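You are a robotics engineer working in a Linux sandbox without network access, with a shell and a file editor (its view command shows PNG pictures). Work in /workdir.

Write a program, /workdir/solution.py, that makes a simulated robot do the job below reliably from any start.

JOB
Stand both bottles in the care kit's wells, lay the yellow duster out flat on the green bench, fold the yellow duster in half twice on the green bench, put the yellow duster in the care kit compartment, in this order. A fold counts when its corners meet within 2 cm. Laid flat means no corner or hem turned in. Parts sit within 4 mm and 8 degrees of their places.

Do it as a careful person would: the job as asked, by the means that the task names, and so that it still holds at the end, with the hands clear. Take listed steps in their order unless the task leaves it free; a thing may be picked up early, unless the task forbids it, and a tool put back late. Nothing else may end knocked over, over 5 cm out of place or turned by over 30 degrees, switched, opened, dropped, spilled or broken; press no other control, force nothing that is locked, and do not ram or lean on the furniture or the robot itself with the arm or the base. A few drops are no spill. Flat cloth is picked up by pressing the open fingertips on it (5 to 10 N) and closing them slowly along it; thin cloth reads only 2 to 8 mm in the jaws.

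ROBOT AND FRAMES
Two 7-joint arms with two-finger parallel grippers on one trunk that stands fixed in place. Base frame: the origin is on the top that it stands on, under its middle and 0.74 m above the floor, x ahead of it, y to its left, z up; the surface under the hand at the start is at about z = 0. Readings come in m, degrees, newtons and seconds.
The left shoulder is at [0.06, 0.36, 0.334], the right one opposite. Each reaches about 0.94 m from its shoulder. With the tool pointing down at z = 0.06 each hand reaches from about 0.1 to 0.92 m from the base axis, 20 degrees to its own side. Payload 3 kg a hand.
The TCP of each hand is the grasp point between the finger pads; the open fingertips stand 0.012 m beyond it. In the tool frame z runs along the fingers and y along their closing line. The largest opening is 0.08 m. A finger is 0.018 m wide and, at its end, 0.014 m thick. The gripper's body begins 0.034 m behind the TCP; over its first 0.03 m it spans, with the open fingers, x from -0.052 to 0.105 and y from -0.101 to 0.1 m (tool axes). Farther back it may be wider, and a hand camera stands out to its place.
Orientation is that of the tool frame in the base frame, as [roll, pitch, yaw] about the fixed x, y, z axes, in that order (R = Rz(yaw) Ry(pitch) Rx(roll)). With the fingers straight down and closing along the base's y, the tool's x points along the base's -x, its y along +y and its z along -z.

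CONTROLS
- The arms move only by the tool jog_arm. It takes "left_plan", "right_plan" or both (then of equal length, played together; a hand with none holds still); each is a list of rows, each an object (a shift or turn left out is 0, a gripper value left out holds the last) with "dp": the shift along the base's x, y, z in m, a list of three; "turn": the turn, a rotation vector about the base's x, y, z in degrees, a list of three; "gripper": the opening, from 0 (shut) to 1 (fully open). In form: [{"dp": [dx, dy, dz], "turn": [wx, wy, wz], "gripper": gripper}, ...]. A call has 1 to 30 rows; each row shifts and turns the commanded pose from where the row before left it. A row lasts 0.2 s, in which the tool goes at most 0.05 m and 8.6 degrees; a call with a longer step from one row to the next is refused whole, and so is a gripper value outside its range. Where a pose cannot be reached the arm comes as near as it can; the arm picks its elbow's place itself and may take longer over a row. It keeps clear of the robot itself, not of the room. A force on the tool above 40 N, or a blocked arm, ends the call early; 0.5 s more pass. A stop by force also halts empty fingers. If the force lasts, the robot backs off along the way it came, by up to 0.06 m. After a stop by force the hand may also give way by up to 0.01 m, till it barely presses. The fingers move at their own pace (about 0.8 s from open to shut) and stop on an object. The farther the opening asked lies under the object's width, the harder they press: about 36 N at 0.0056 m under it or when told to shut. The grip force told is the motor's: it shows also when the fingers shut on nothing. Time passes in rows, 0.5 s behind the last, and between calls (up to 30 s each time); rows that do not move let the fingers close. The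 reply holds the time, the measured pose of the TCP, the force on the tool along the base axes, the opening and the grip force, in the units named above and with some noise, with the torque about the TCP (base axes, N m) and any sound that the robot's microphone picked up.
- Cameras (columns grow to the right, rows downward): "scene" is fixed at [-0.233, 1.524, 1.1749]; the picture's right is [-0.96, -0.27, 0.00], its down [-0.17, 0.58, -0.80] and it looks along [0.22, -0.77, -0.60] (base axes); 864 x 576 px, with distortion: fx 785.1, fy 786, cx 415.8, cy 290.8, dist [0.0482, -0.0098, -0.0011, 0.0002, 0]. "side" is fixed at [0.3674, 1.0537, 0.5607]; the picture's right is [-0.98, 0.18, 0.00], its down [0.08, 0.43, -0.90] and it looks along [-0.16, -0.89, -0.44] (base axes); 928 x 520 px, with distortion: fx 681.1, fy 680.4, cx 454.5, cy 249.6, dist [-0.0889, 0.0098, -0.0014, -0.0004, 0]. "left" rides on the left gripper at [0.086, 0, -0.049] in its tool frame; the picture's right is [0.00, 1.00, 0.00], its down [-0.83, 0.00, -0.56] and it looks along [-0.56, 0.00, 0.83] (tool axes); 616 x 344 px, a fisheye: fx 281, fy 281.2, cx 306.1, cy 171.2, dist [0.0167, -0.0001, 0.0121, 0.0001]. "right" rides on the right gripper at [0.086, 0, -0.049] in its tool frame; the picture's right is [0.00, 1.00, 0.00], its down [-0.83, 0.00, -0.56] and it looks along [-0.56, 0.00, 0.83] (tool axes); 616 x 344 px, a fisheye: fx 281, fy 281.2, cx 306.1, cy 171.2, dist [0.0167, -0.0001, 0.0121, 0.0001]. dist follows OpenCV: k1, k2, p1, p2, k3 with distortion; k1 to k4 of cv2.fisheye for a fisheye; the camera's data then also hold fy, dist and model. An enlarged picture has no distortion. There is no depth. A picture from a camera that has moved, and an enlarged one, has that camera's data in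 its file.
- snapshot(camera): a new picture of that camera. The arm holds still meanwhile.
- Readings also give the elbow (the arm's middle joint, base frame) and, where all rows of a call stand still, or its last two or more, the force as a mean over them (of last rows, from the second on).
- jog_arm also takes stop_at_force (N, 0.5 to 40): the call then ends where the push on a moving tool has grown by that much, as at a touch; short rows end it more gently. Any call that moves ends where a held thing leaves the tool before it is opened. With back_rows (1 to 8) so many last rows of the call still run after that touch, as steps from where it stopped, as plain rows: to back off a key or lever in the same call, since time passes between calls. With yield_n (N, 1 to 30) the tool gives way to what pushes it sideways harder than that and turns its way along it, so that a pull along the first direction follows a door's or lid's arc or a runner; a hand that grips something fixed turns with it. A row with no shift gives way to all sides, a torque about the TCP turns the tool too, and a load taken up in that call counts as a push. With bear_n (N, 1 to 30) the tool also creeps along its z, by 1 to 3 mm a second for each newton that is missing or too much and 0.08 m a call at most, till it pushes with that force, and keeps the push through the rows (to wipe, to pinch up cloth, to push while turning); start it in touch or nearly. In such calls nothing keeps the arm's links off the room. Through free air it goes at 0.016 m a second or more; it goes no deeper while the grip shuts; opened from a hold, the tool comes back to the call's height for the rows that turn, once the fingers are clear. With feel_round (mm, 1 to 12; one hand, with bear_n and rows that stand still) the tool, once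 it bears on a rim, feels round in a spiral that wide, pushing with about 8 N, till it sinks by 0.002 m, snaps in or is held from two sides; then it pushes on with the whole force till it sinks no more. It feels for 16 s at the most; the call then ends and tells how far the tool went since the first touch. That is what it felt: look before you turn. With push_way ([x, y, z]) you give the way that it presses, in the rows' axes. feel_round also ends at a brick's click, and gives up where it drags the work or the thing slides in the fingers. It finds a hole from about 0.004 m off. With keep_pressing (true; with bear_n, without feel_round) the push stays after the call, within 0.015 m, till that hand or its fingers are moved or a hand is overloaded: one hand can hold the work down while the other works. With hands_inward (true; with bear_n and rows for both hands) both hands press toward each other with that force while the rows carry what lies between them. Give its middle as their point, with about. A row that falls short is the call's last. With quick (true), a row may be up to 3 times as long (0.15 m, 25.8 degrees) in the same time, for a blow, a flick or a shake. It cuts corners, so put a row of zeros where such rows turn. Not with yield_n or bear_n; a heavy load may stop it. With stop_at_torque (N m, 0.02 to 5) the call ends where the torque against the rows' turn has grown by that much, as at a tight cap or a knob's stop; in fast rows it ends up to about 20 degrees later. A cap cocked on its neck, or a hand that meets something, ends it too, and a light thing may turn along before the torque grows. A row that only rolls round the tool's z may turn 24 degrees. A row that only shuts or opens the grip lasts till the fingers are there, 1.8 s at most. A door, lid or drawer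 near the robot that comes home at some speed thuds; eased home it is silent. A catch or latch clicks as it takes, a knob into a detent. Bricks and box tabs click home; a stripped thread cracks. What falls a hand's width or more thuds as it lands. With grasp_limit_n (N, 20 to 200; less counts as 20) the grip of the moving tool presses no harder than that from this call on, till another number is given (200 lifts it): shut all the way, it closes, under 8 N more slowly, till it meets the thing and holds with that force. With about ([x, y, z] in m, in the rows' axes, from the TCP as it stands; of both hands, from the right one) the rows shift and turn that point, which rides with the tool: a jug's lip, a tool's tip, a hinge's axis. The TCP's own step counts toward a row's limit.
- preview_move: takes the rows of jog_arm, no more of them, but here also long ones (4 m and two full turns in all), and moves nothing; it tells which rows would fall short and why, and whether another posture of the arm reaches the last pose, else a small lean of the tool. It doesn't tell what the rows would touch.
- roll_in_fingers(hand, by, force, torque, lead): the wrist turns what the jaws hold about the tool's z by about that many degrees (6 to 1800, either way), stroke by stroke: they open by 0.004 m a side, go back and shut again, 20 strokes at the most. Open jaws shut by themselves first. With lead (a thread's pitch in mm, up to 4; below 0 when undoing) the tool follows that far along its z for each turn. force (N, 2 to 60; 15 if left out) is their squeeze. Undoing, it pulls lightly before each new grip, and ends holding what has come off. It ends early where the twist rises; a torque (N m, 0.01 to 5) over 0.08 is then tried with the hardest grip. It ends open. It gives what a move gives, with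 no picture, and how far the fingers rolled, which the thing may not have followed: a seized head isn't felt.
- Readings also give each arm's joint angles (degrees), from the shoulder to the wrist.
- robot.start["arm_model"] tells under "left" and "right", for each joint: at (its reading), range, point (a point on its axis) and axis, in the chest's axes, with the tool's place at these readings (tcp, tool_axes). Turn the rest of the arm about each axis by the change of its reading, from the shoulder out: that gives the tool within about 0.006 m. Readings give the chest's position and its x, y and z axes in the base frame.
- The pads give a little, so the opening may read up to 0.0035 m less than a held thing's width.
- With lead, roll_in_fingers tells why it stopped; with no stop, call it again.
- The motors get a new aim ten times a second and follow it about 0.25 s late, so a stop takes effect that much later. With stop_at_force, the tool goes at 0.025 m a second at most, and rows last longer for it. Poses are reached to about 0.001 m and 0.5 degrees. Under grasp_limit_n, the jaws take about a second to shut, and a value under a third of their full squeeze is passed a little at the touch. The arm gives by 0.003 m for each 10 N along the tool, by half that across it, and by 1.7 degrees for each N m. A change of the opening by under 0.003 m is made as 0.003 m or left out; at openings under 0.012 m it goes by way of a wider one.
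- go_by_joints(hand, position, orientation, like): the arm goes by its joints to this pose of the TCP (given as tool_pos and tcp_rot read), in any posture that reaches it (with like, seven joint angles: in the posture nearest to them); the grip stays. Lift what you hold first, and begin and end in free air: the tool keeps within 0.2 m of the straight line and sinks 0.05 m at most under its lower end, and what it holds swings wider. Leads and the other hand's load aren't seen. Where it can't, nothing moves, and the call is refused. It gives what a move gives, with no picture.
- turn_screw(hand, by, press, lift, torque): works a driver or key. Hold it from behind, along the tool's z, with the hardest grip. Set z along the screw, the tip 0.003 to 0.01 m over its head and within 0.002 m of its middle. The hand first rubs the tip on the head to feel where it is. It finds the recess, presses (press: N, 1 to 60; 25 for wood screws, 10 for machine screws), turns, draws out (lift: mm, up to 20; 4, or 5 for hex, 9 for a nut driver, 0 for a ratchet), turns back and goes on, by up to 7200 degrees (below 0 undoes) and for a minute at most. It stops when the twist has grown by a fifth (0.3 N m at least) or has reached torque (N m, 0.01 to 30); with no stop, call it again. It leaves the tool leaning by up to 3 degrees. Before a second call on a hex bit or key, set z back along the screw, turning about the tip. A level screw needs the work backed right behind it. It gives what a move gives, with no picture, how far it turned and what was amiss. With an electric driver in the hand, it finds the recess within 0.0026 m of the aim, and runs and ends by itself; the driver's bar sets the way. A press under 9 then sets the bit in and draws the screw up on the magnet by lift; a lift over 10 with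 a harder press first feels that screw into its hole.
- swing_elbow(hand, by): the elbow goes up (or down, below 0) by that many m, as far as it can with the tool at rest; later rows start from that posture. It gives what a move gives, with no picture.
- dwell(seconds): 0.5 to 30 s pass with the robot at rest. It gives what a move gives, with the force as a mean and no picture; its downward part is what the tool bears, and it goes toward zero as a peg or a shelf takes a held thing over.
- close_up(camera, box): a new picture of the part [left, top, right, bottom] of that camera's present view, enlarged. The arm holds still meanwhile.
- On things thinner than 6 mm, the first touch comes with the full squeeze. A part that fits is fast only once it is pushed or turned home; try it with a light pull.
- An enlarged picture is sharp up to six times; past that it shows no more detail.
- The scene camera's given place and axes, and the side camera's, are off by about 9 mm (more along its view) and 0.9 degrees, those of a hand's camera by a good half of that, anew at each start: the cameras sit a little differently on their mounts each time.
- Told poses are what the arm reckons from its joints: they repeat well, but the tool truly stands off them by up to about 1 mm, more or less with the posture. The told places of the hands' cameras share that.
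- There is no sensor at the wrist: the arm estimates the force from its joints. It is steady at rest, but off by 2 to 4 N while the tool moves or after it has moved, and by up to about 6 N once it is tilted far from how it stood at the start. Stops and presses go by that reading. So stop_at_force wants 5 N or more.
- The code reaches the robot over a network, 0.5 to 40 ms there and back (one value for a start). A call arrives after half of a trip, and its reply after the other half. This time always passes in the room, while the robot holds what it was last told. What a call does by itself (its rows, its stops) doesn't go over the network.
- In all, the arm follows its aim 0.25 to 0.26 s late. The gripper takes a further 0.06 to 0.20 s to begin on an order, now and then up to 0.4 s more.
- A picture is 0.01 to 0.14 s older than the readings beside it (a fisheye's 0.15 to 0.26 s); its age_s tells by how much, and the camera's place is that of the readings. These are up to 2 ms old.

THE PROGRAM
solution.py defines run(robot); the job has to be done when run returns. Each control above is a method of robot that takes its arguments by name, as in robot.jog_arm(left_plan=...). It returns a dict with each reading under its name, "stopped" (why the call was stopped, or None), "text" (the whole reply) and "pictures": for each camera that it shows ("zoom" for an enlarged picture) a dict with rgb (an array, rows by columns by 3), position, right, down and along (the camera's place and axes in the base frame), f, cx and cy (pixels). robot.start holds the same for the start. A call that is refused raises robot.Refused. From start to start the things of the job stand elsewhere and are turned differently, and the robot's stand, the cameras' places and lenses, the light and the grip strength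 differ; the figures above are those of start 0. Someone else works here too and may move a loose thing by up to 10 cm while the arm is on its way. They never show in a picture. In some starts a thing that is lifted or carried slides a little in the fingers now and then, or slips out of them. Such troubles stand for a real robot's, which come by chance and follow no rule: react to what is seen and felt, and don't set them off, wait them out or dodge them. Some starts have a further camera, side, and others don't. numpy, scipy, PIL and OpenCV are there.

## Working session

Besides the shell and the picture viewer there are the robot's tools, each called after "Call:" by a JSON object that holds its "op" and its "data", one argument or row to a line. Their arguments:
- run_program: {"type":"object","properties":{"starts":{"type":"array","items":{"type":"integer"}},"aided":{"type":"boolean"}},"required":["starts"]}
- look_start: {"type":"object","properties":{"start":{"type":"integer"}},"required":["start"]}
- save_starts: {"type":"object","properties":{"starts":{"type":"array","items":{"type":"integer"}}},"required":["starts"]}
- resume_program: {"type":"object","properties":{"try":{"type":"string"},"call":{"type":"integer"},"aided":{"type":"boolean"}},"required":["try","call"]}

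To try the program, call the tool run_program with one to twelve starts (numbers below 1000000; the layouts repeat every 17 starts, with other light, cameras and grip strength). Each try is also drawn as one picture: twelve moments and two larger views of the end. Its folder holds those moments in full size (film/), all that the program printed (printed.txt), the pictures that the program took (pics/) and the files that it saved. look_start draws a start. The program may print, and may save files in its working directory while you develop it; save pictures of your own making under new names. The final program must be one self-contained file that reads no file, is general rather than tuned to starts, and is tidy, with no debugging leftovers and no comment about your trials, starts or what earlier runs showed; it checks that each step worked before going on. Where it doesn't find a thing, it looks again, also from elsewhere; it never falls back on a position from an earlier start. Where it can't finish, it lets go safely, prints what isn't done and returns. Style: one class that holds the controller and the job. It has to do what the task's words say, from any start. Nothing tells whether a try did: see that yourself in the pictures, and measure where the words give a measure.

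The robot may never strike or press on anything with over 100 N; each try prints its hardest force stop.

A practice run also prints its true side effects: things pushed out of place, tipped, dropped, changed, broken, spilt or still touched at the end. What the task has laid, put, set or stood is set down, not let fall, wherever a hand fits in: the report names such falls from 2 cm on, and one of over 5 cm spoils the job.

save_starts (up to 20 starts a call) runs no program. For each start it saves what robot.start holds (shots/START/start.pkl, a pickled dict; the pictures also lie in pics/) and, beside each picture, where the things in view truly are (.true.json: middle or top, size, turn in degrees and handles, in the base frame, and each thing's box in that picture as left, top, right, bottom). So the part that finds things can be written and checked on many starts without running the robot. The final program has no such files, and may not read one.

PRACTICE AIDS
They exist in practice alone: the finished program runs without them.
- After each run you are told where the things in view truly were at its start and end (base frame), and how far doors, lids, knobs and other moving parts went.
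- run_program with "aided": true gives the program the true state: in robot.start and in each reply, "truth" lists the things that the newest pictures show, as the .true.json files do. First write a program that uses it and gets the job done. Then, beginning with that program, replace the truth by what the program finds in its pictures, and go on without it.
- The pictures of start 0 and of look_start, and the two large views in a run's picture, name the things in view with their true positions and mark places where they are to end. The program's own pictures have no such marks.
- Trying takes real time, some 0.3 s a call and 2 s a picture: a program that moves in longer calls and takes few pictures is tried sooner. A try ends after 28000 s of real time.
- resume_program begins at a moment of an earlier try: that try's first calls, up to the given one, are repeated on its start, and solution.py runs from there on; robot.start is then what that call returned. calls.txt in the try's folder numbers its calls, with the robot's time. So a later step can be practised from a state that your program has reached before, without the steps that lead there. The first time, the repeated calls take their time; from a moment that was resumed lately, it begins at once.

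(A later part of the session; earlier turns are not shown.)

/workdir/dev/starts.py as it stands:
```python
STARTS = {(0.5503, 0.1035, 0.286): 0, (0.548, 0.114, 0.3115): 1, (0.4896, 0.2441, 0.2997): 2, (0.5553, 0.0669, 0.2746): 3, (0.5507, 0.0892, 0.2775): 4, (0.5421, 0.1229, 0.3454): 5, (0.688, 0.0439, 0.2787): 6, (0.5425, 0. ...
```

```bash
cd /workdir; cat src/20_motion.py
```

```text
class Job:
    """The controller of both arms and the job that it does."""

    def __init__(self, robot):
        self.robot = robot
        self.state = robot.start
        self.aim = {hand: pose_of((0, 0), 0) for hand in HANDS}
        for hand in HANDS:
            self.aim[hand] = self.measured(hand)
        self.camera_error = {hand: np.zeros(6) for hand in HANDS}
        self.bench_colour = {}
        self.free = np.zeros(MAP_SHAPE, bool)
        self.overhang = np.zeros(MAP_SHAPE, bool)
        self.room = None
        self.walls = None
        self.kit = None
        self.bottles = {}
        self.load = {}
        self.duster_place = np.array([0.36, 0.28])
        self.chance = np.random.default_rng(0)

    # ------------------------------------------------------------------ moving

    def measured(self, hand):
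        """The pose as the arm reads it, with the opening last asked for."""
        rotation = Rotation.from_euler('xyz', self.state[hand + '_tcp_rot'], degrees=True)
        up = -rotation.apply([0, 0, 1])
        lean = unit(up[:2]) * np.degrees(np.arccos(np.clip(up[2], -1, 1)))
        upright = rotation_of(pose_of((0, 0), 0, 0, *lean)).inv() * rotation
        last = self.aim[hand]
        yaw = last[3] + wrapped(-upright.as_rotvec(degrees=True)[2] - last[3])
        position = self.state[hand + '_tool_pos']
        return pose_of(position, position[2], yaw, *turned(lean, -yaw), last[6])

    def move(self, *legs, step=0.045, **options):
        """Goes through legs, each {hand: pose} with an optional 'step' (m a row) or 'rows'.

        Returns whether the hands got to the last pose without a stop.
        """
        hands = [hand for hand in HANDS if any(hand in leg for leg in legs)]
        track = [{hand: self.aim[hand] for hand in hands}]
        for leg in legs:
            begin = track[-1]
            shift = {hand: leg.get(hand, begin[hand]) - begin[hand] for hand in hands}
            rows = max(leg.get('rows', 1), *(
                int(np.ceil(max(np.linalg.norm(d[:3]) / leg.get('step', step), np.linalg.norm(d[3:6]) / 8.0) - 1e-6))
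                for d in shift.values()))
            for row in range(1, rows + 1):
                track.append({hand: changed(begin[hand] + shift[hand] * row / rows,
                                            opening=begin[hand][6] + shift[hand][6]) for hand in hands})
        for first in range(0, len(track) - 1, 30):
            if not self.play(track[first:first + 31], options):
                return False
        return True

    def play(self, track, options):
        """One call of jog_arm along a track of poses."""
        plans = {}
        for hand in track[0]:
            plans[hand + '_plan'] = rows = []
            for before, after in zip(track, track[1:]):
                turn = rotation_of(after[hand]) * rotation_of(before[hand]).inv()
                rows.append({'dp': (after[hand] - before[hand])[:3].tolist(),
                             'turn': turn.as_rotvec(degrees=True).tolist(),
                             'gripper': float(np.clip(after[hand][6] / FULL_OPENING, 0, 1))})
        self.state = self.robot.jog_arm(**plans, **options)
        arrived = not self.state['stopped']
        for hand, goal in track[-1].items():
            self.aim[hand] = goal
            off = self.measured(hand) - goal
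            if 'bear_n' not in options:
                arrived = arrived and np.linalg.norm(off[:3]) < 0.012 and np.linalg.norm(off[3:6]) < 5
        for hand, goal in track[-1].items():
            if not arrived or 'bear_n' in options:
                self.aim[hand] = self.measured(hand)
        return arrived

    def margins(self, hand, poses):
        """How far (m) each pose is from the arm's limits and from touching the room; below 0 is bad."""
        poses = np.atleast_2d(poses)
        balls, span = arm_balls(hand, poses)
        if hand in self.load:
            balls = np.concatenate([balls, self.load[hand] + np.pad(poses[:, None, :3], ((0, 0), (0, 0), (0, 1)))], axis=1)
        x, y, z, radius = np.moveaxis(balls, 2, 0)
        azimuth = np.degrees(np.arctan2(*(poses[:, :2] - shoulder_of(hand)[:2]).T[::-1]))
        wrist_turn = SIDE[hand] * (poses[:, 3] - azimuth)
        gaps = [span - SPAN_RANGE[0], SPAN_RANGE[1] - span, (wrist_turn + 192) / 500, (102 - wrist_turn) / 500,
                ball_gap(balls[:, :14], MAST_BALLS), (z - radius)[:, 2:].min(axis=1) + 0.006]
        for owner in HANDS:
            gaps.append(ball_gap(balls[:, :14 if owner == hand else 20], BASE_BALLS + [*shoulder_of(owner), 0]))
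        if self.room is not None:
            front, right = self.walls
            gaps.append((np.minimum(front - x - np.where(z > 0.2, 0.025, 0.0), y - right) - radius).min(axis=1))
            cells = np.clip(np.rint((balls[..., :2] - MAP_ORIGIN) / MAP_CELL).astype(int), 0, np.array(MAP_SHAPE) - 1)
            above = np.maximum(z - CLUTTER_HEIGHT, 0)
            gaps.append((np.hypot(self.room[cells[..., 0], cells[..., 1]], above) - radius).min(axis=1))
        if self.kit is not None:
            local = np.abs(turned(balls[..., :2] - self.kit[:2], -self.kit[2]))
            outside = np.linalg.norm(np.maximum(local - KIT_HALF, 0), axis=-1)
            clear = np.hypot(outside, np.maximum(z - KIT_TOP, 0)) - radius
            inside = np.abs(turned(balls[:, :2, :2] - self.on_kit(COMPARTMENT_MIDDLE), -self.kit[2]))
            clear[:, :2] = np.maximum(clear[:, :2], (COMPARTMENT_HALF - inside).min(axis=-1) - radius[:, :2])
            gaps.append(clear.min(axis=1) + 0.004)
        for name, (place, floor) in self.bottles.items():
            outside = np.maximum(np.linalg.norm(balls[..., :2] - place, axis=-1) - BOTTLES[name]['radius'], 0)
            gaps.append((np.hypot(outside, np.maximum(z - floor - BOTTLES[name]['height'], 0)) - radius).min(axis=1))
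        return np.min(gaps, axis=0)

    def pair_margins(self, poses):
        """The margins of both arms at {hand: poses}, which includes the gap between them."""
        poses = {hand: np.atleast_2d(poses.get(hand, self.aim[hand])) for hand in HANDS}
        gap = ball_gap(*(arm_balls(hand, poses[hand])[0] for hand in HANDS)) - 0.005
        return np.minimum(gap, np.minimum(*(self.margins(hand, poses[hand]) for hand in HANDS)))

    def on_kit(self, local):
        return self.kit[:2] + turned(local, self.kit[2])

    def route(self, hand, goal, height):
        """Poses from the present one to the goal: up to this height, across past everything, and down."""
        begin = self.aim[hand]
        first, last = changed(begin, z=max(begin[2], height)), changed(goal, z=max(goal[2], height))
        middle = (first + last) / 2
        vias = [middle] + [changed(middle, xy=middle[:2] + shift) for shift in grid(*[np.arange(-3, 4) * 0.05] * 2)]
        if hand not in self.load:
            vias += [changed(via, z=max(middle[2], z), pitch=pitch, roll=0) for via in vias[1::3]
                     for z, pitch in ((0.22, middle[4]), (0.22, 0), (0.35, 0))]
        vias = np.array(vias)
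        share = np.linspace(0, 1, 9)[1:, None, None]
        samples = np.concatenate([first + (vias - first) * share, vias + (last - vias) * share[:-1]])
        ends = min(0.008, *self.margins(hand, [first, last]))
        lack = np.maximum(ends - self.margins(hand, samples.reshape(-1, 7)).reshape(-1, len(vias)).min(axis=0), 0)
        length = sum(np.linalg.norm((vias - end)[:, :6] * [1, 1, 1, 0, 0.002, 0.002], axis=1) for end in (first, last))
        via = vias[np.argmin(length + 100 * lack)]
        return [begin, first, changed(via, opening=goal[6]), last, goal]

    def travel(self, goals, height=0.15, **options):
        """Takes hands to their goals through free air, together if they keep apart, else in turn."""
        routes = {hand: self.route(hand, goal, height) for hand, goal in goals.items()}
        orders = [[tuple(goals)]] + ([[(LEFT,), (RIGHT,)], [(RIGHT,), (LEFT,)]] if len(goals) > 1 else [])
        plans = []
        for order in orders:
            legs, track = [], [dict(self.aim)]
            for hands, index in itertools.product(order, range(1, 5)):
                leg = {hand: routes[hand][index] for hand in hands}
                if any(np.abs(pose - track[-1][hand])[:6].max() > 1e-4 for hand, pose in leg.items()):
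                    legs.append(leg)
                    track.append({**track[-1], **leg})
            plans.append((min(self.least_gap(track), 0.01), legs))
        gap, legs = max(plans, key=lambda plan: plan[0])
        if gap < -0.008:
            away = [hand for hand in goals if not self.rests(hand) and self.aim[hand][6] > 0]
            if len(goals) < 2 or not away:
                raise Trouble('the arms are in each other\'s way')
            hand = max(away, key=lambda hand: self.least_gap([self.aim, {**self.aim, hand: self.resting(hand)}]))
            log('RES via rest', hand, gap)
            self.travel({hand: self.resting(hand)}, height)
            return self.travel(goals, height, **options)
        if not self.move(*legs, dict(goals), **options):
            raise Trouble('a move fell short: ' + str(self.state['stopped'] or 'out of reach'))
        self.raise_elbows()

    @staticmethod
    def least_gap(track):
        """The least distance between the arms along a track of {hand: pose} for both."""
        steps = np.linspace(0, len(track) - 1, 8 * len(track))[1:]
        balls = []
        for hand in HANDS:
            poses = np.array([stop[hand] for stop in track])
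            poses = np.column_stack([np.interp(steps, range(len(track)), column) for column in poses.T])
            balls.append(arm_balls(hand, poses)[0])
        return ball_gap(*balls).min()

    def lean_options(self, hand, track):
        """Each pose of a track in all leans, and what each costs; on the bench both fingertips stay level."""
        poses = changed(np.repeat(track[:, None], len(LEANS), axis=1), pitch=LEANS[:, 0], roll=LEANS[:, 1])
        costs = np.where(track[:, 2:3] < 0.03, (LEANS[:, 0] / 20) ** 2 + 100 * np.abs(LEANS[:, 1]),
                         np.sum((LEANS / 60) ** 2, axis=1))
        balls = arm_balls(hand, poses.reshape(-1, 7))[0]
        outward = track[:, :2] - shoulder_of(hand)[:2]
        outward = np.repeat(outward / np.linalg.norm(outward, axis=1, keepdims=True), len(LEANS), axis=0)
        cramped = np.maximum(-0.13 - np.sum((balls[:, ELBOW, :2] - shoulder_of(hand)[:2]) * outward, axis=1), 0)
        lack = np.maximum(0.01 - self.margins(hand, poses.reshape(-1, 7)), 0)
        return poses, costs + (1000 * lack + 15 * cramped).reshape(costs.shape), balls.reshape(*costs.shape, -1, 4)

    def best_leans(self, options):
        """The cost and {hand: track} of the leans that suit both arms; a hand without options rests."""
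        options = dict(options)
        count = len(next(iter(options.values()))[0])
        for hand in set(HANDS) - set(options):
            rest = self.resting(hand)
            options[hand] = [np.tile(part, (count,) + (1,) * part.ndim) for part in (
                rest[None], np.zeros(1), arm_balls(hand, rest)[0])]
        (left, left_costs, left_balls), (right, right_costs, right_balls) = (options[hand] for hand in HANDS)
        gap = ball_gap(left_balls[:, :, None], right_balls[:, None])
        costs = (left_costs[:, :, None] + right_costs[:, None] + 600 * np.maximum(0.015 - gap, 0)).reshape(count, -1)
        first, second = np.unravel_index(costs.argmin(axis=1), gap.shape[1:])
        return costs.min(axis=1).sum(), {LEFT: left[range(count), first], RIGHT: right[range(count), second]}

    def leaned(self, tracks):
        """The legs along {hand: track}, with leans that keep the arms within reach and off everything."""
        leaned = self.best_leans({hand: self.lean_options(hand, np.array(track)) for hand, track in tracks.items()})[1]
        return [dict(zip(tracks, poses)) for poses in zip(*(leaned[hand] for hand in tracks))]

    def plan_tracks(self, ways):
        """Picks one of the ways, and hands, yaws and leans for it.

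        A way is (cost, tracks, plays): one or two tracks of upright poses, and by how many degrees the yaw of
        each may differ. Returns the cost, the way's index, and the legs, whose hands come in the tracks' order.
        """
        candidates = []
        for index, (cost, tracks, plays) in enumerate(ways):
            options = [{hand: [] for hand in HANDS} for _ in tracks]
            for (number, track), hand in itertools.product(enumerate(tracks), HANDS):
                for flip, play in itertools.product(range(-360, 361, 180), {-plays[number], 0, plays[number]}):
                    yaws = track[:, 3] + flip + play
                    if np.abs(yaws).max() < 200:
                        option = self.lean_options(hand, changed(track, yaw=yaws))
                        crossing = np.maximum(-SIDE[hand] * track[:, 1], 0).mean()
                        options[number][hand].append((abs(play) / 60 + np.abs(yaws).mean() / 200 + 4 * crossing, option))
            for hands in itertools.permutations(HANDS, len(tracks)):
                for choice in itertools.product(*(option[hand] for option, hand in zip(options, hands))):
                    extra = cost + sum(part[0] for part in choice)
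                    bound = extra + sum(part[1][1].min(axis=1).sum() for part in choice)
                    candidates.append((bound, extra, index, {hand: part[1] for hand, part in zip(hands, choice)}))
        best = (np.inf, None, None)
        for bound, extra, index, options in sorted(candidates, key=lambda candidate: candidate[0])[:16]:
            if bound < best[0]:
                cost, tracks = self.best_leans(options)
                if cost + extra < best[0]:
                    best = cost + extra, index, [dict(zip(options, poses)) for poses in zip(*map(tracks.get, options))]
        return best

    def raise_elbows(self):
        """Brings an elbow that has drifted aside back over its arm, and unwinds a resting arm's shoulder."""
        for hand in HANDS:
            pose, joints = self.aim[hand], self.state[hand + '_joint angles']
            drift = np.linalg.norm(arm_balls(hand, pose)[0][0, ELBOW, :3] - self.state[hand + '_elbow'])
            before = (self.state[hand + '_elbow'], joints)
            try:
                if self.rests(hand) and (abs(joints[2]) > 60 or drift > 0.07):
                    self.state = self.robot.go_by_joints(
                        hand=hand, position=pose[:3].tolist(), like=list(RESTING_JOINTS),
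                        orientation=rotation_of(pose).as_euler('xyz', degrees=True).tolist())
                    log('RES unwind', hand, before, '->', self.state[hand + '_elbow'], self.state[hand + '_joint angles'], self.state['stopped'], self.measured(hand) - pose)
                    if self.state['stopped']:
                        self.aim[hand] = self.measured(hand)
                elif drift > 0.07:
                    self.state = self.robot.swing_elbow(hand=hand, by=0.2)
                    log('elbow', hand, before, '->', self.state[hand + '_elbow'], self.state[hand + '_joint angles'])
            except self.robot.Refused as refusal:
                log('RES refused', refusal, before)
                continue

    @staticmethod
    def resting(hand):
        """A pose high on the hand's own side, out of the other's way."""
        return pose_of((0.5, 0.37 * SIDE[hand]), 0.3, 0, 10)

    def rests(self, hand):
        return np.allclose(self.aim[hand], self.resting(hand), atol=0.01)
```

```bash
cd /workdir; cat src/50_duster.py src/60_cloth.py
```

```text
    # ------------------------------------------------------------------ seeing the duster

    def see_duster(self):
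        """The duster's outline as seen from above; looks again, also from elsewhere, if it isn't seen whole."""
        targets = [self.duster_place, self.duster_place, (0.38, 0.3), (0.38, -0.1), self.kit[:2], (0.3, 0.1)]
        for attempt in range(8):
            target = np.array(targets[attempt % len(targets)])
            hand = LEFT if target[1] > -0.08 else RIGHT
            view = self.look_at(hand, raised(target, 0.0), 0.46 + 0.03 * min(attempt, 2), 0, 310 + 16 * min(attempt, 2))
            mask = self.cloth_mask(view, 0.001)
            if not mask.any():
                continue
            outline = max(cv2.findContours(mask, cv2.RETR_EXTERNAL, cv2.CHAIN_APPROX_NONE)[0], key=len)
            outline = MAP_ORIGIN + 0.001 * outline[:, 0, ::-1]
            self.duster_place = middle = (outline.min(axis=0) + outline.max(axis=0)) / 2
            beyond = outline + 0.006 * (outline - middle) / np.linalg.norm(outline - middle, axis=1, keepdims=True)
            if sampled(view, view['smooth'], raised(beyond, 0.0))[:, 3].min() > 0.5:
                self.map_bench([view])
                self.duster = self.described(view, outline)
                return self.duster
            targets.insert(attempt + 1, middle)
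        raise Trouble('the duster is not to be seen')

    @staticmethod
    def described(view, outline):
        """Area, middle and convex corners of an outline, which runs anticlockwise with points 2 mm apart."""
        area = cv2.contourArea(outline.astype(np.float32), True)
        outline = outline if area > 0 else outline[::-1]
        outline = np.mean([np.roll(outline, shift, axis=0) for shift in (-1, 0, 1)], axis=0)
        length = np.cumsum(np.linalg.norm(outline - np.roll(outline, 1, axis=0), axis=1))
        steps = np.arange(0, length[-1], 0.002)
        outline = np.column_stack([np.interp(steps, length, column, period=length[-1]) for column in outline.T])
        count = len(outline)
        before, after = (np.roll(outline, shift, axis=0) - outline for shift in (8, -8))
        angles = (np.degrees(np.arctan2(*before.T[::-1]) - np.arctan2(*after.T[::-1]))) % 360
        corners = []
        for index in np.flatnonzero((angles < 135) & (angles <= np.min(
                [np.roll(angles, shift) for shift in range(-7, 8)], axis=0))):
            lines, runs = [], []
            for way in (1, -1):
                points = outline[(index + way * np.arange(3, count // 2)) % count]
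                run = 8
                while run < min(len(points), 160):
                    off = (points[:run] - points[0]) @ across(unit(points[run] - points[0]))
                    bend = unit(points[run] - points[run - 5]) @ unit(points[run - 5] - points[max(run - 25, 0)])
                    if np.abs(off).max() > 0.002 + 0.00008 * run or bend < 0.8:
                        break
                    run += 1
                near = points[:int(np.clip(run - 3, 6, 25))]
                direction = np.linalg.svd(near - near.mean(axis=0))[2][0]
                lines.append((near.mean(axis=0), direction * np.sign(direction @ (near[-1] - near[0]))))
                runs.append(points[max(run - 3, 0)])
            (first, along), (second, back) = lines
            angle = (bearing(back) - bearing(along)) % 360
            point = outline[index]
            if 30 < angle < 150:
                point = first + along * ((second - first) @ across(back)) / (along @ across(back))
            blunt = np.linalg.norm(outline - point, axis=1).min()
            corners.append(dict(tip=outline[index], point=point if blunt < 0.012 else outline[index], blunt=blunt,
                                angle=angle, sides=(along, back), ends=runs,
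                                inward=unit(unit(before[index]) + unit(after[index]))))
        shading = np.linalg.norm(blurred(view['smooth'][..., :3], 0.5) - blurred(view['smooth'][..., :3], 2.5), axis=2)
        shading = (shading / np.linalg.norm(view['smooth'][..., :3], axis=2).clip(0.05)).astype(np.float32)
        for corner in corners:
            patch = corner['point'] + grid(*[np.arange(0.007, 0.045, 0.001)] * 2) @ np.array(corner['sides'])
            corner['rough'] = np.percentile(sampled(view, shading, raised(patch, 0.002)), 97)
            corner['runs'] = [np.linalg.norm(end - corner['point']) for end in corner['ends']]
        frame = cv2.boxPoints(cv2.minAreaRect(outline.astype(np.float32))).astype(float)
        frame = frame if cv2.contourArea(frame.astype(np.float32), True) > 0 else frame[::-1]
        size = np.sort(np.linalg.norm(frame[:2] - frame[1:3], axis=1))
        return dict(outline=outline, area=abs(area) / DUSTER ** 2, corners=corners, view=view, frame=frame, size=size,
                    fill=abs(area) / size.prod(), middle=frame.mean(axis=0))

    @staticmethod
    def corner_in(view, point, outward):
        """Where the corner that is expected at a point lies; its two edges face these outward directions."""
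        steps = np.arange(-0.055, 0.04, 0.001) + 0.0005
        places = raised(point + grid(steps, steps) @ outward, 0.002)
        cloth = sampled(view, view['yellow'].astype(np.float32), places).reshape(len(steps), -1)
        seen = sampled(view, view['smooth'], places)[:, 3].reshape(cloth.shape) > 0.5
        edges = np.zeros(2)
        for axis in (0, 1, 0, 1):
            band = (steps > edges[1 - axis] - 0.04) & (steps < edges[1 - axis] - 0.008)
            lines, known = (np.moveaxis(image, axis, 1)[band] for image in (cloth, seen))
            if not band.any():
                return None
            edges[axis] = np.median(steps[-1] - 0.001 * ((lines < 0.5) & known).sum(axis=1))
        return point + edges @ outward if np.abs(edges).max() < 0.03 else None

    def corners_seen(self, expected, forward):
        """{hand: corner} of the hem that faces forward, each seen by its hand; None if one isn't there."""
        middle, corners = np.mean(list(expected.values()), axis=0), {}
        for hand, point in expected.items():
            aside = across(forward) * np.sign(across(forward) @ (point - middle))
            corners[hand] = self.corner_in(self.picture(hand, raised(point, 0.0), 240), point, np.array([forward, aside]))
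        log('RES seen', {h: None if c is None else c - expected[h] for h, c in corners.items()})
        return None if any(corner is None for corner in corners.values()) else corners

    # ------------------------------------------------------------------ handling the duster

    def ground_room(self, points):
        """How far points on the bench are from anything that stands on it."""
        cells = np.clip(np.rint((points - MAP_ORIGIN) / MAP_CELL).astype(int), 0, np.array(MAP_SHAPE) - 1)
        off_kit = np.maximum(np.abs(turned(points - self.kit[:2], -self.kit[2])) - KIT_HALF, 0)
        return np.minimum(self.room[cells[..., 0], cells[..., 1]], np.linalg.norm(off_kit, axis=-1))

    def place_for(self, size, wish):
        """The middle of a free patch of bench of this size (along x and y), close to the wished one."""
        middles = grid(np.arange(0.3, 0.5, 0.01), np.arange(-0.1, 0.3, 0.01))
        patch = grid(*(np.linspace(-length / 2, length / 2, 12) for length in size))
        room = self.ground_room(middles[:, None] + patch).min(axis=1)
        return middles[np.argmin(np.linalg.norm(middles - wish, axis=1) + 5 * np.maximum(0.085 - room, 0))]

    def touch_height(self, pose):
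        """The TCP's height when the fingertips touch the bare bench, or the kit's floor."""
        inside = np.all(np.abs(turned(pose[:2] - self.kit[:2], -self.kit[2])) < KIT_HALF)
        return 0.012 * np.cos(np.radians(pose[4])) + 0.007 * abs(np.sin(np.radians(pose[4]))) + KIT_FLOOR * inside

    def above(self, poses, height):
        """These poses with the fingertips at a height over the ground."""
        return {hand: changed(pose, z=self.touch_height(pose) + height) for hand, pose in poses.items()}

    def holds_cloth(self, hand):
        return self.aim[hand][6] == 0 and self.state[hand + '_opening'] > 0.0008

    def hover(self, poses):
        """Brings hands to these poses; a hand without one goes to rest."""
        self.travel({hand: poses.get(hand, self.resting(hand)) for hand in HANDS}, 0.13)

    def press(self, poses, clear, depth):
        """Lowers each hand from a clear height till it meets the cloth, and presses it in by depth."""
        self.move(self.above(poses, clear))
        near, floor = self.above(poses, min(clear, 0.008)), self.above(poses, 0.0003)
        for hand in poses:
            self.move({hand: near[hand], 'step': 0.005}, {hand: floor[hand], 'step': 0.002}, stop_at_force=7)
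        log('touch', {h: round(self.measured(h)[2] - self.touch_height(poses[h]), 4) for h in poses})
        pressed = {hand: changed(pose, z=max(self.measured(hand)[2] - depth, pose[2])) for hand, pose in floor.items()}
        self.move(pressed)
        return pressed

    def pinch(self, poses, clear):
        """Presses the open fingertips on the cloth and closes them. Returns whether all hands hold it."""
        empty = dict(poses)
        for attempt in range(3):
            pressed = self.press(empty, clear, 0.003)
            for _ in range(3):
                if self.move(*shut([pressed]), {'rows': 1}):
                    break
                pressed = {hand: changed(pose, z=pose[2] + 0.001) for hand, pose in pressed.items()}
            log('RES pinch', attempt, {h: (self.state[h + '_opening'], self.state[h + '_finger_force'], empty[h][[0, 1, 3, 4, 6]]) for h in empty})
            empty = {hand: pose for hand, pose in empty.items() if not self.holds_cloth(hand)}
            if not empty:
                return True
            self.move(*shut([self.above(empty, clear)]))
            for hand, pose in empty.items():
                inward = heading(pose[3] + 90)
                empty[hand] = changed(pose, xy=pose[:2] + 0.006 * inward * np.sign(inward @ (self.duster_place - pose[:2])),
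                                      opening=pose[6] + 0.012)
            self.move(self.above(empty, clear), {'rows': 2})
        return False

    def unpinch(self, poses, forward, width, clear=0.012):
        """Sets the held cloth down at these poses; the leading fingers then wipe the pinched pleat out forward."""
        self.move(*shut([self.above({hand: changed(pose, xy=pose[:2] + 0.008 * forward) for hand, pose in poses.items()},
                                    clear + 0.003)]), step=0.015)
        pressed = self.press(shut([poses])[0], clear, 0.002)
        self.move(*({hand: changed(pose, xy=pose[:2] + forward * width / 2 * share, opening=width * share)
                     for hand, pose in pressed.items()} for share in (1 / 3, 2 / 3, 1)), {'rows': 2})
        self.move({hand: changed(self.aim[hand], z=0.08, opening=width) for hand in poses})

    def drop_cloth(self):
        """Lowers whatever cloth is held to the bench, opens the jaws and lifts the hands."""
        hands = [hand for hand in HANDS if self.aim[hand][6] == 0 or self.aim[hand][2] < 0.08]
        if hands:
            low, high = self.leaned({hand: [changed(self.aim[hand], z=z) for z in (0.024, 0.1)] for hand in hands})
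            self.move(low)
            self.move(*({hand: changed(pose, opening=0.04) for hand, pose in leg.items()} for leg in (low, high)))

    @staticmethod
    def carry_tracks(poses, turn, path, apart):
        """Tracks that lift the cloth at these poses, turn it, and take the middle of the hands along a path."""
        centre = np.mean([pose[:2] for pose in poses], axis=0)
        top = path[0][2]
        stops = [(centre + (path[0][:2] - centre) * share, z, share, None)
                 for share, z in ((0, 0.014), (0, 0.1), (0.33, 0.7 * top), (0.66, top), (1, top))]
        stops += [(point[:2], point[2], 1, apart) for point in path[1:]]
        return [np.array([changed(pose, z=z, yaw=pose[3] + turn * share, xy=xy + turned(
            pose[:2] - centre if width is None else unit(pose[:2] - centre) * width / 2, turn * share))
            for xy, z, share, width in stops]) for pose in poses]

    @staticmethod
    def trailing_path(end, forward, length):
        """The path on which cloth of this hanging length is trailed out behind the hands."""
        return [raised(end - forward * (length + 0.06) * back, z) for back, z in (
            (1, length + 0.07), (0.88, length + 0.025), (0.5, length / 2 + 0.03), (0.15, 0.07), (0, 0.024))]

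    # ------------------------------------------------------------------ laying the duster flat

    def tip_spot(self, duster, tip):
        """A pinch across a tip of the outline: its pose, and by how much its yaw may differ."""
        outline = duster['outline']
        inward = unit(outline[np.linalg.norm(outline - tip, axis=1) < 0.05].mean(axis=0) - tip)
        return pose_of(tip + 0.018 * inward, 0.014, bearing(inward), opening=0.05), 35

    @staticmethod
    def corner_spot(point, along, inward, inset=PINCH_INSET):
        """A pinch in a corner, for carrying the hem that runs along from it."""
        return pose_of(point + (inset + PINCH / 2) * inward + (FINGER_HALF + 0.001) * along, 0.014,
                       bearing(inward) - 90, opening=PINCH), 0

    def hang_out(self, spot):
        """Lifts the duster by one spot and trails it out along y, which brings a corner to its far end."""
        pose, play = spot
        middle = self.place_for((0.16, 0.46), (0.4, 0.16))
        ways = [(0, self.carry_tracks([pose], 0, self.trailing_path(middle + 0.23 * forward, forward, 0.38), None), [play])
                for forward in np.array([[0, 1], [0, -1]])]
        cost, _, legs = self.plan_tracks(ways)
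        if cost > 14:
            return False
        self.note('hang', legs[0], cost)
        self.hover(legs[1])
        if self.pinch(legs[0], 0.03):
            self.move(*shut(legs[1:]))
            self.duster_place = middle
        self.drop_cloth()
        return True

    def spread(self, spots, inward, what):
        """Lifts the duster by two spots, stretches it between the hands and trails it out on the bench."""
        poses, plays = zip(*spots)
        line = poses[0][:2] - poses[1][:2]
        widest, length = (0.39, 0.21) if inward is None else (0.285, 0.26)
        apart = max(min(np.linalg.norm(line) + 0.05, widest), np.linalg.norm(line))
        ways, courses = [], []
        for angle, side in itertools.product(range(0, 360, 180 if inward is None else 90), (1, -1)):
            turn, forward = wrapped(angle + 90 * side - bearing(line)), heading(angle)
            if abs(turn) < 120 and (inward is None or turned(inward, turn) @ forward < 0):
                middle = self.place_for(np.abs(forward) * (length + 0.05) + np.abs(across(forward)) * (apart + 0.02), (0.39, 0.06))
                path = self.trailing_path(middle + forward * (length / 2 - 0.02), forward, length)
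                ways.append((abs(turn) / 90, self.carry_tracks(poses, turn, path, apart), plays))
                courses.append((middle, forward))
        cost, index, legs = self.plan_tracks(ways)
        log('  option', what, round(cost, 2))
        if cost > 14:
            return False
        self.note(what, legs[0], cost)
        self.hover(legs[1])
        if self.pinch(legs[0], 0.012) and self.move(*shut(legs[1:5])):
            self.duster_place, forward = courses[index]
            self.raise_elbows()
            legs = self.stretched(shut(legs[5:]), widest + 0.03)
            if self.move(*legs, step=0.035) and inward is not None:
                self.unpinch(legs[-1], forward, PINCH + 0.012)
        self.drop_cloth()
        return True

    def stretched(self, legs, widest):
        """Draws the hands apart till the cloth is taut. Returns the legs with the hands that far apart."""
        line = self.aim[LEFT][:2] - self.aim[RIGHT][:2]
        wider = unit(line) * np.clip((widest - np.linalg.norm(line)) / 2, 0.003, 0.05)
        self.move({hand: changed(self.aim[hand], xy=self.aim[hand][:2] + SIDE[hand] * wider) for hand in HANDS},
                  step=0.003, stop_at_force=6)
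        apart = np.linalg.norm(self.aim[LEFT][:2] - self.aim[RIGHT][:2]) - 0.004
        log('RES stretch', round(np.linalg.norm(line), 3), round(apart, 3), self.state['left_wrist_force'], self.state['right_wrist_force'])
        return self.leaned({hand: [changed(leg[hand], xy=(leg[LEFT][:2] + leg[RIGHT][:2] + SIDE[hand] * apart * unit(line)) / 2)
                                   for leg in legs] for hand in HANDS})

    @staticmethod
    def merit(corner):
        """How much (up to 1) a corner of the outline looks like one of the duster's own, lying smooth."""
        return (1 - abs(corner['angle'] - 90) / 40 - corner['blunt'] / 0.012 - corner['rough'] / 0.08
                - max(0, 0.05 - min(corner['runs'])) / 0.05)

    def hem_options(self, duster):
        """(merit, two spots, direction into the cloth) of the hems by which the duster can be lifted."""
        options, outline = [], duster['outline']
        for corner, side in itertools.product(duster['corners'], (0, 1)):
            if self.merit(corner) < 0 or corner['runs'][side] < 0.1:
                continue
            along = unit(corner['ends'][side] - corner['point'])
            inward = across(along) * (1, -1)[side]
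            offsets = outline - corner['point']
            reach = np.where(np.abs(offsets @ inward) < 0.025 + 0.12 * offsets @ along, offsets @ along, 0)
            end, length = outline[np.argmax(reach)], reach.max()
            if not 0.2 < length < 0.335:
                continue
            spot = self.corner_spot(corner['point'], along, corner['sides'][1 - side])
            mate = min(duster['corners'], key=lambda other: np.linalg.norm(other['point'] - end))
            if np.linalg.norm(mate['point'] - end) < 0.03 and self.merit(mate) > 0 and length > 0.27:
                options.append((1 + self.merit(corner) + self.merit(mate),
                                [spot, self.corner_spot(mate['point'], -along, mate['sides'][side])], inward, 'corners'))
            else:
                options.append((self.merit(corner) - abs(length - 0.29) / 0.1, [spot, self.tip_spot(duster, end)], inward, 'hem'))
        if duster['area'] > 0.72:
            nearest = [outline[np.argmin(np.linalg.norm(outline - point, axis=1))] for point in duster['frame']]
            missing = np.linalg.norm(nearest - duster['frame'], axis=1)
            for one, other in ((0, 1), (1, 2), (2, 3), (3, 0)):
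                along = unit(duster['frame'][other] - duster['frame'][one])
                spots = [self.corner_spot(nearest[index], way * along, across(along)) for index, way in ((one, 1), (other, -1))]
                options.append((1.1 - (missing[one] + missing[other]) / 0.05, spots, across(along), 'frame'))
        return options

    def is_flat(self, duster):
        """Whether the outline is a full square with four sharp corners."""
        missing = [np.linalg.norm(duster['outline'] - point, axis=1).min() for point in duster['frame']]
        log('flat?', duster['size'], round(duster['fill'], 3), np.array(missing))
        return duster['size'][0] > 0.275 and np.ptp(duster['size']) < 0.014 and duster['fill'] > 0.94 and max(missing) < 0.014

    def lay_flat(self):
        """Lifts the duster and trails it out, by ever better spots, till it lies flat."""
        best, stalled, hung = 0.0, 0, False
        for _ in range(30):
            duster = self.see_duster()
            if self.is_flat(duster):
                return duster
            best, stalled = (duster['area'], 0) if duster['area'] > min(best + 0.04, 0.75) else (best, stalled + 1)
            outline = duster['outline'][::2]
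            apart = np.linalg.norm(outline[:, None] - outline, axis=2)
            tips = [self.tip_spot(duster, outline[index]) for index in np.unravel_index(np.argmax(apart), apart.shape)]
            options = sorted(self.hem_options(duster), key=lambda option: self.chance.normal(-option[0], 0.1))[:4]
            if hung and apart.max() > 0.25:
                options.append((0, tips, None, 'tips'))
            hung = stalled > 2 or not any(self.spread(*option[1:]) for option in options)
            if hung:
                spots = [self.tip_spot(duster, point) for point in self.chance.choice(outline, 6)]
                spots = spots if stalled > 1 else sorted(tips, key=lambda spot: -spot[0][1]) + spots
                any(self.hang_out(spot) for spot in spots)
                best = 0.0
        raise Trouble('the duster does not lie flat')
```

```bash
cd /workdir; cat src/70_fold.py dev/e_fold.py dev/debug.py dev/build.sh
```

```text
    # ------------------------------------------------------------------ folding the duster

    def plan_fold(self, duster, angles, direct):
        """Legs that lift a hem and bring it over the middle, the hands' corners, and where they are to land."""
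        frame, ways, plans = duster['frame'], [], []
        for one, other in ((0, 1), (1, 2), (2, 3), (3, 0)):
            along, width = unit(frame[other] - frame[one]), np.linalg.norm(frame[other] - frame[one])
            inward, length = across(along), np.linalg.norm(frame[one] - frame[one - 1])
            if length < width - 0.05:
                continue
            poses = [self.corner_spot(frame[index], way * along, inward)[0] for index, way in ((one, 1), (other, -1))]
            apart = np.linalg.norm(poses[0][:2] - poses[1][:2])
            upper = length / 2 - PINCH - PINCH_INSET
            for angle in angles:
                forward = heading(angle)
                if direct:
                    if inward @ forward < 0.7:
                        continue
                    forward, turn = inward, 0
                    hem = (frame[one] + frame[other]) / 2 + inward * (length - PINCH / 2)
                    path = [raised(hem - forward * back, z) for back, z in (
                        (length / 2, upper + 0.012), (length / 2 - 0.7 * upper, 0.5 * upper + 0.012), (length / 2 - upper, 0.024))]
                    tracks = self.carry_tracks(poses, 0, path, apart)
                    for track in tracks:
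                        track[2, 2], track[3, 2] = 0.7 * upper + 0.012, 0.92 * upper + 0.012
                    look = 4
                else:
                    turn = wrapped(angle - bearing(-inward))
                    if abs(turn) > 120:
                        continue
                    size = np.abs(forward) * (length / 2 + 0.03) + np.abs(across(forward)) * width
                    hem = self.place_for(size, (0.39, 0.04)) + forward * length / 4
                    hang = length - PINCH - PINCH_INSET
                    path = [raised(hem - forward * back, z) for back, z in (
                        (-0.035, hang + 0.05), (0.0, hang + 0.005), (length / 2 + 0.01, upper + 0.025),
                        (length / 2 - 0.6 * upper, 0.55 * upper + 0.015), (length / 2 - upper, 0.024))]
                    tracks = self.carry_tracks(poses, turn, path, apart)
                    look = 6
                ways.append((abs(turn) / 60, tracks, (0, 0)))
                aside = turned(along, turn) * width / 2
                plans.append((frame[[one, other]], inward, [hem - aside, hem + aside], forward, look))
        cost, index, legs = self.plan_tracks(ways)
        self.note('fold', legs[0], cost)
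        corners, inward, targets, forward, look = plans[index]
        return legs, dict(zip(legs[0], corners)), inward, dict(zip(legs[0], targets)), forward, look

    def fold(self, duster, angles, variant):
        """Folds the duster in half, toward one of these bearings."""
        direct = variant['mode'] == 'direct'
        legs, corners, inward, targets, forward, look = self.plan_fold(duster, angles, direct)
        self.hover(legs[1])
        seen = self.corners_seen(corners, -inward)
        if seen is None:
            return False
        if not self.pinch({hand: changed(pose, xy=pose[:2] + seen[hand] - corners[hand]) for hand, pose in legs[0].items()}, 0.012):
            return self.drop_cloth()
        line = np.subtract(*(self.aim[hand][:2] for hand in legs[0]))
        wider = (np.linalg.norm(line) - np.linalg.norm(np.subtract(*(pose[:2] for pose in legs[0].values())))) / 2
        for leg in legs:
            first, second = leg.values()
            shift = wider * unit(first[:2] - second[:2])
            first[:2], second[:2] = first[:2] + shift, second[:2] - shift
        if not self.move(*shut(legs[2 if direct else 1:5]), step=0.03) or not self.move(*shut(legs[5:look + 1] or legs[look:look + 1]), {'rows': 1}, step=0.025):
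            return self.drop_cloth()
        self.duster_place = np.mean(list(targets.values()), axis=0) - 0.075 * forward
        seen = self.corners_seen(targets, forward) or targets
        drift = np.mean([seen[hand] - targets[hand] for hand in seen], axis=0)
        shift = {hand: forward * (forward @ (seen[hand] - targets[hand]) + variant['ahead']) + drift - forward * (forward @ drift) for hand in seen}
        legs = [{hand: changed(pose, xy=pose[:2] + shift[hand], opening=0.0) for hand, pose in leg.items()} for leg in legs[look + 1:]]
        self.move(*legs, step=0.02)
        if direct:
            self.brush_out(legs[-1], forward, variant)
        else:
            self.unpinch(legs[-1], forward, PINCH + 0.012, 0.015)
        return True

    def brush_out(self, poses, forward, variant):
        low = self.press(poses, 0.015, 0.0)
        low = {hand: changed(pose, z=pose[2] + variant['lift'], opening=variant['gap']) for hand, pose in low.items()}
        swept = {hand: changed(pose, xy=pose[:2] + variant['sweep'] * forward) for hand, pose in low.items()}
        self.move(low, {'rows': 1}, {**swept, 'step': 0.01}, {hand: changed(pose, z=0.08) for hand, pose in swept.items()})
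        self.loose = None

    # ------------------------------------------------------------------ putting the duster away

    def put_away(self, duster, corner, variant):
        """Lifts the folded duster by the corner in which its own four meet and trails it into the compartment."""
        inward, diagonal = unit(duster['middle'] - corner), np.linalg.norm(duster['size'])
        held = PINCH + PINCH_INSET + 0.006
        pose = pose_of(corner + (held - PINCH / 2) * inward, 0.014, bearing(inward) - 90, opening=PINCH)
        middle, ways, courses = self.on_kit(COMPARTMENT_MIDDLE), [], []
        for angle in self.kit[2] + np.arange(45, 360, 90):
            forward, turn = heading(angle), wrapped(angle - bearing(-inward))
            end, hang = middle + forward * (diagonal / 2 - held), diagonal - held
            path = [raised(end - forward * back, z) for back, z in (
                (hang, hang + 0.16), (hang, hang + 0.03), (hang / 2, hang / 2 + 0.035), (0, 0.045), (0, 0.029))]
            ways.append((abs(turn) / 200, self.carry_tracks([pose], turn, path, None), [0]))
            courses.append(forward)
        cost, index, legs = self.plan_tracks(ways)
        self.note('away', legs[0], cost)
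        self.hover(legs[1])
        if self.pinch(legs[0], 0.02) and self.move(*shut(legs[1:5]), step=0.03):
            self.duster_place = middle
            if self.move(*shut(legs[5:-1]), step=0.025):
                self.unpinch(legs[-1], courses[index], PINCH + 0.004, 0.022)
        self.drop_cloth()
import random
def report(j, what, variant):
    C = np.array(j.robot.truth['yellow duster']['own_corners'])
    D = np.linalg.norm(C[:, None] - C, axis=2) * 1000
    log('RES RESULT', what, variant, 'd01 d23 | d12 d30 | d02 d13', np.round([D[0, 1], D[2, 3], D[1, 2], D[3, 0], D[0, 2], D[1, 3]]), j.duster['size'], round(j.duster['fill'], 2))
    j.note(what)
    return C

def run(robot):
    j = Job(Spy(robot))
    rng = random.Random(j.robot.id + 100)
    j.survey()
    count = j.robot.id
    for name in BOTTLES:
        try: j.stow_bottle(name)
        except Trouble as t: log('RES trouble', t)
    while time.time() - j.robot.t0 < 1300:
        try:
            d = j.lay_flat()
            j.note('FLAT')
            count += 1
            V = dict(mode='towel', ahead=0.0) if count % 2 else dict(mode='direct', ahead=0.0, lift=rng.choice([0.001, 0.004]), gap=rng.choice([0.013, 0.025]), sweep=0.055)
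            j.fold(d, (90, 270), V); d = j.see_duster(); report(j, 'F1' + V['mode'][0], V)
            if not (0.11 < d['size'][0] < 0.2 and d['size'][1] > 0.25): continue
            j.fold(d, (0, 180), V); d = j.see_duster(); C = report(j, 'F2' + V['mode'][0], V)
            if not d['size'][1] < 0.21: continue
            j.put_away(d, min(d['frame'], key=lambda p: np.linalg.norm(p - C[:, :2].mean(axis=0))), V)
            d = j.see_duster(); report(j, 'PUT', V)
            break
        except TimeUp:
            break
        except Trouble as t:
            log('RES trouble', t)
            j.drop_cloth()
            j.raise_elbows()


# ======================= development only =======================
import time, pickle
np.set_printoptions(precision=3, suppress=True, linewidth=220)
LOG = open('log.txt', 'w')
def log(*a):
    print(*a, file=LOG, flush=True)

class TimeUp(Exception): pass
class Spy:
    def __init__(self, robot):
        self.last = 0; self.r = robot; self.start = robot.start; self.Refused = robot.Refused
        self.t0 = time.time(); self.n = 0; self.truth = {}; self.note(robot.start)
        self.id = STARTS.get(tuple(robot.start['left_tool_pos']), -1)
    def note(self, s):
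        for t in s.get('truth') or []:
            was = self.truth.get(t['name'])
            if was and 'duster' not in t['name'] and 'centre' in t and np.linalg.norm(np.subtract(t['centre'], was['centre'])) > 0.003:
                log('RES MOVED', t['name'], was['centre'], t['centre'], t.get('tilt'))
            self.truth[t['name']] = t
            if t['name'] == 'yellow duster' and t['own_corners'] != getattr(self, 'last', 0) and s.get('pictures'):
                self.last = t['own_corners']
                C = np.array(t['own_corners'])
                log('   truth', t['own_corners'], 'open', t['lies_open'], 'top', t['top_z'], 'sides', np.linalg.norm(C - np.roll(C, -1, 0), axis=1))
    def __getattr__(self, name):
        f = getattr(self.r, name)
        def call(**kw):
            s = f(**kw); self.n += 1
            head = f"  #{self.n} {name} rt={time.time()-self.t0:.0f} t={s.get('clock')}"
            if name == 'jog_arm':
                extra = [l for l in s['text'].split('\n') if not l.startswith(('clock', 'left_', 'right_', 'chest', 'left joints', 'right joints', 'stop'))]
                for h in HANDS:
                    if h + '_plan' in kw:
                        head += f" | {h[0]}{len(kw[h+'_plan'])} {s[h+'_tool_pos']} F={s[h+'_wrist_force']} o={s[h+'_opening']} g={s[h+'_finger_force']}"
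                if s['stopped'] or extra: head += f"\n  !! {s['stopped']} {extra} q={s['left_joint angles']} {s['right_joint angles']}"
            log(head); self.note(s)
            return s
        return call

LIMIT = 1300
def note(self, what, poses=None, cost=0):
    duster = self.duster
    if time.time() - self.robot.t0 > LIMIT and what in ('hang', 'tips', 'hem', 'corners', 'frame'): raise TimeUp
    self.count = getattr(self, 'count', 0) + 1
    v = duster['view']; mid = duster['middle']; cell = 0.001; o = mid - 0.24
    im = np.clip(top_view(v, v['rgb'], o, (480, 480), cell, 0.002), 0, 255).astype(np.uint8)[..., ::-1].copy()
    px = lambda p: tuple(int(round(t)) for t in ((np.asarray(p)[:2] - o) / cell)[::-1])
    T = self.robot.truth.get('yellow duster')
    if T:
        for c in T['own_corners']: cv2.circle(im, px(c), 5, (0, 0, 255), 1, cv2.LINE_AA)
    for h, p in (poses or {}).items():
        u = heading(p[3] + 90) * p[6] / 2
        cv2.line(im, px(p[:2] - u), px(p[:2] + u), (255, 0, 0) if h == LEFT else (255, 0, 255), 2, cv2.LINE_AA)
    cv2.putText(im, f"{self.robot.id}.{self.count} {what} a={duster['area']:.2f} T={T['lies_open'] if T else '-'}", (3, 470), 0, 0.8, (255, 255, 255), 2, cv2.LINE_AA)
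    cv2.imwrite(f'n{self.count:02d}.jpg', im)
    log('RES note', self.count, what, round(cost, 1), round(duster['area'], 3), T['lies_open'] if T else '', 'call', self.robot.n, 'rt', round(time.time() - self.robot.t0))
    keep = {k: v[k] for k in v if k not in ('red', 'blue', 'light', 'bench', 'yellow', 'smooth')}
    pickle.dump(dict(view=keep, truth=T, kit=self.kit, bottles=self.bottles, walls=self.walls, room=None if self.room is None else self.room.astype(np.float16), err=self.camera_error, bench=self.bench_colour, aim=self.aim, call=self.robot.n), open(f'n{self.count:02d}.pkl', 'wb'))
Job.note = note
#!/bin/bash
# build.sh [experiment.py]
cd /workdir
if [ -z "$1" ]; then cat src/*.py > solution.py; else cat $(ls src/*.py | grep -v 99_) dev/starts.py dev/debug.py $1 > solution.py; fi
python3 -c "import ast;ast.parse(open('solution.py').read())" && wc -l solution.py
```

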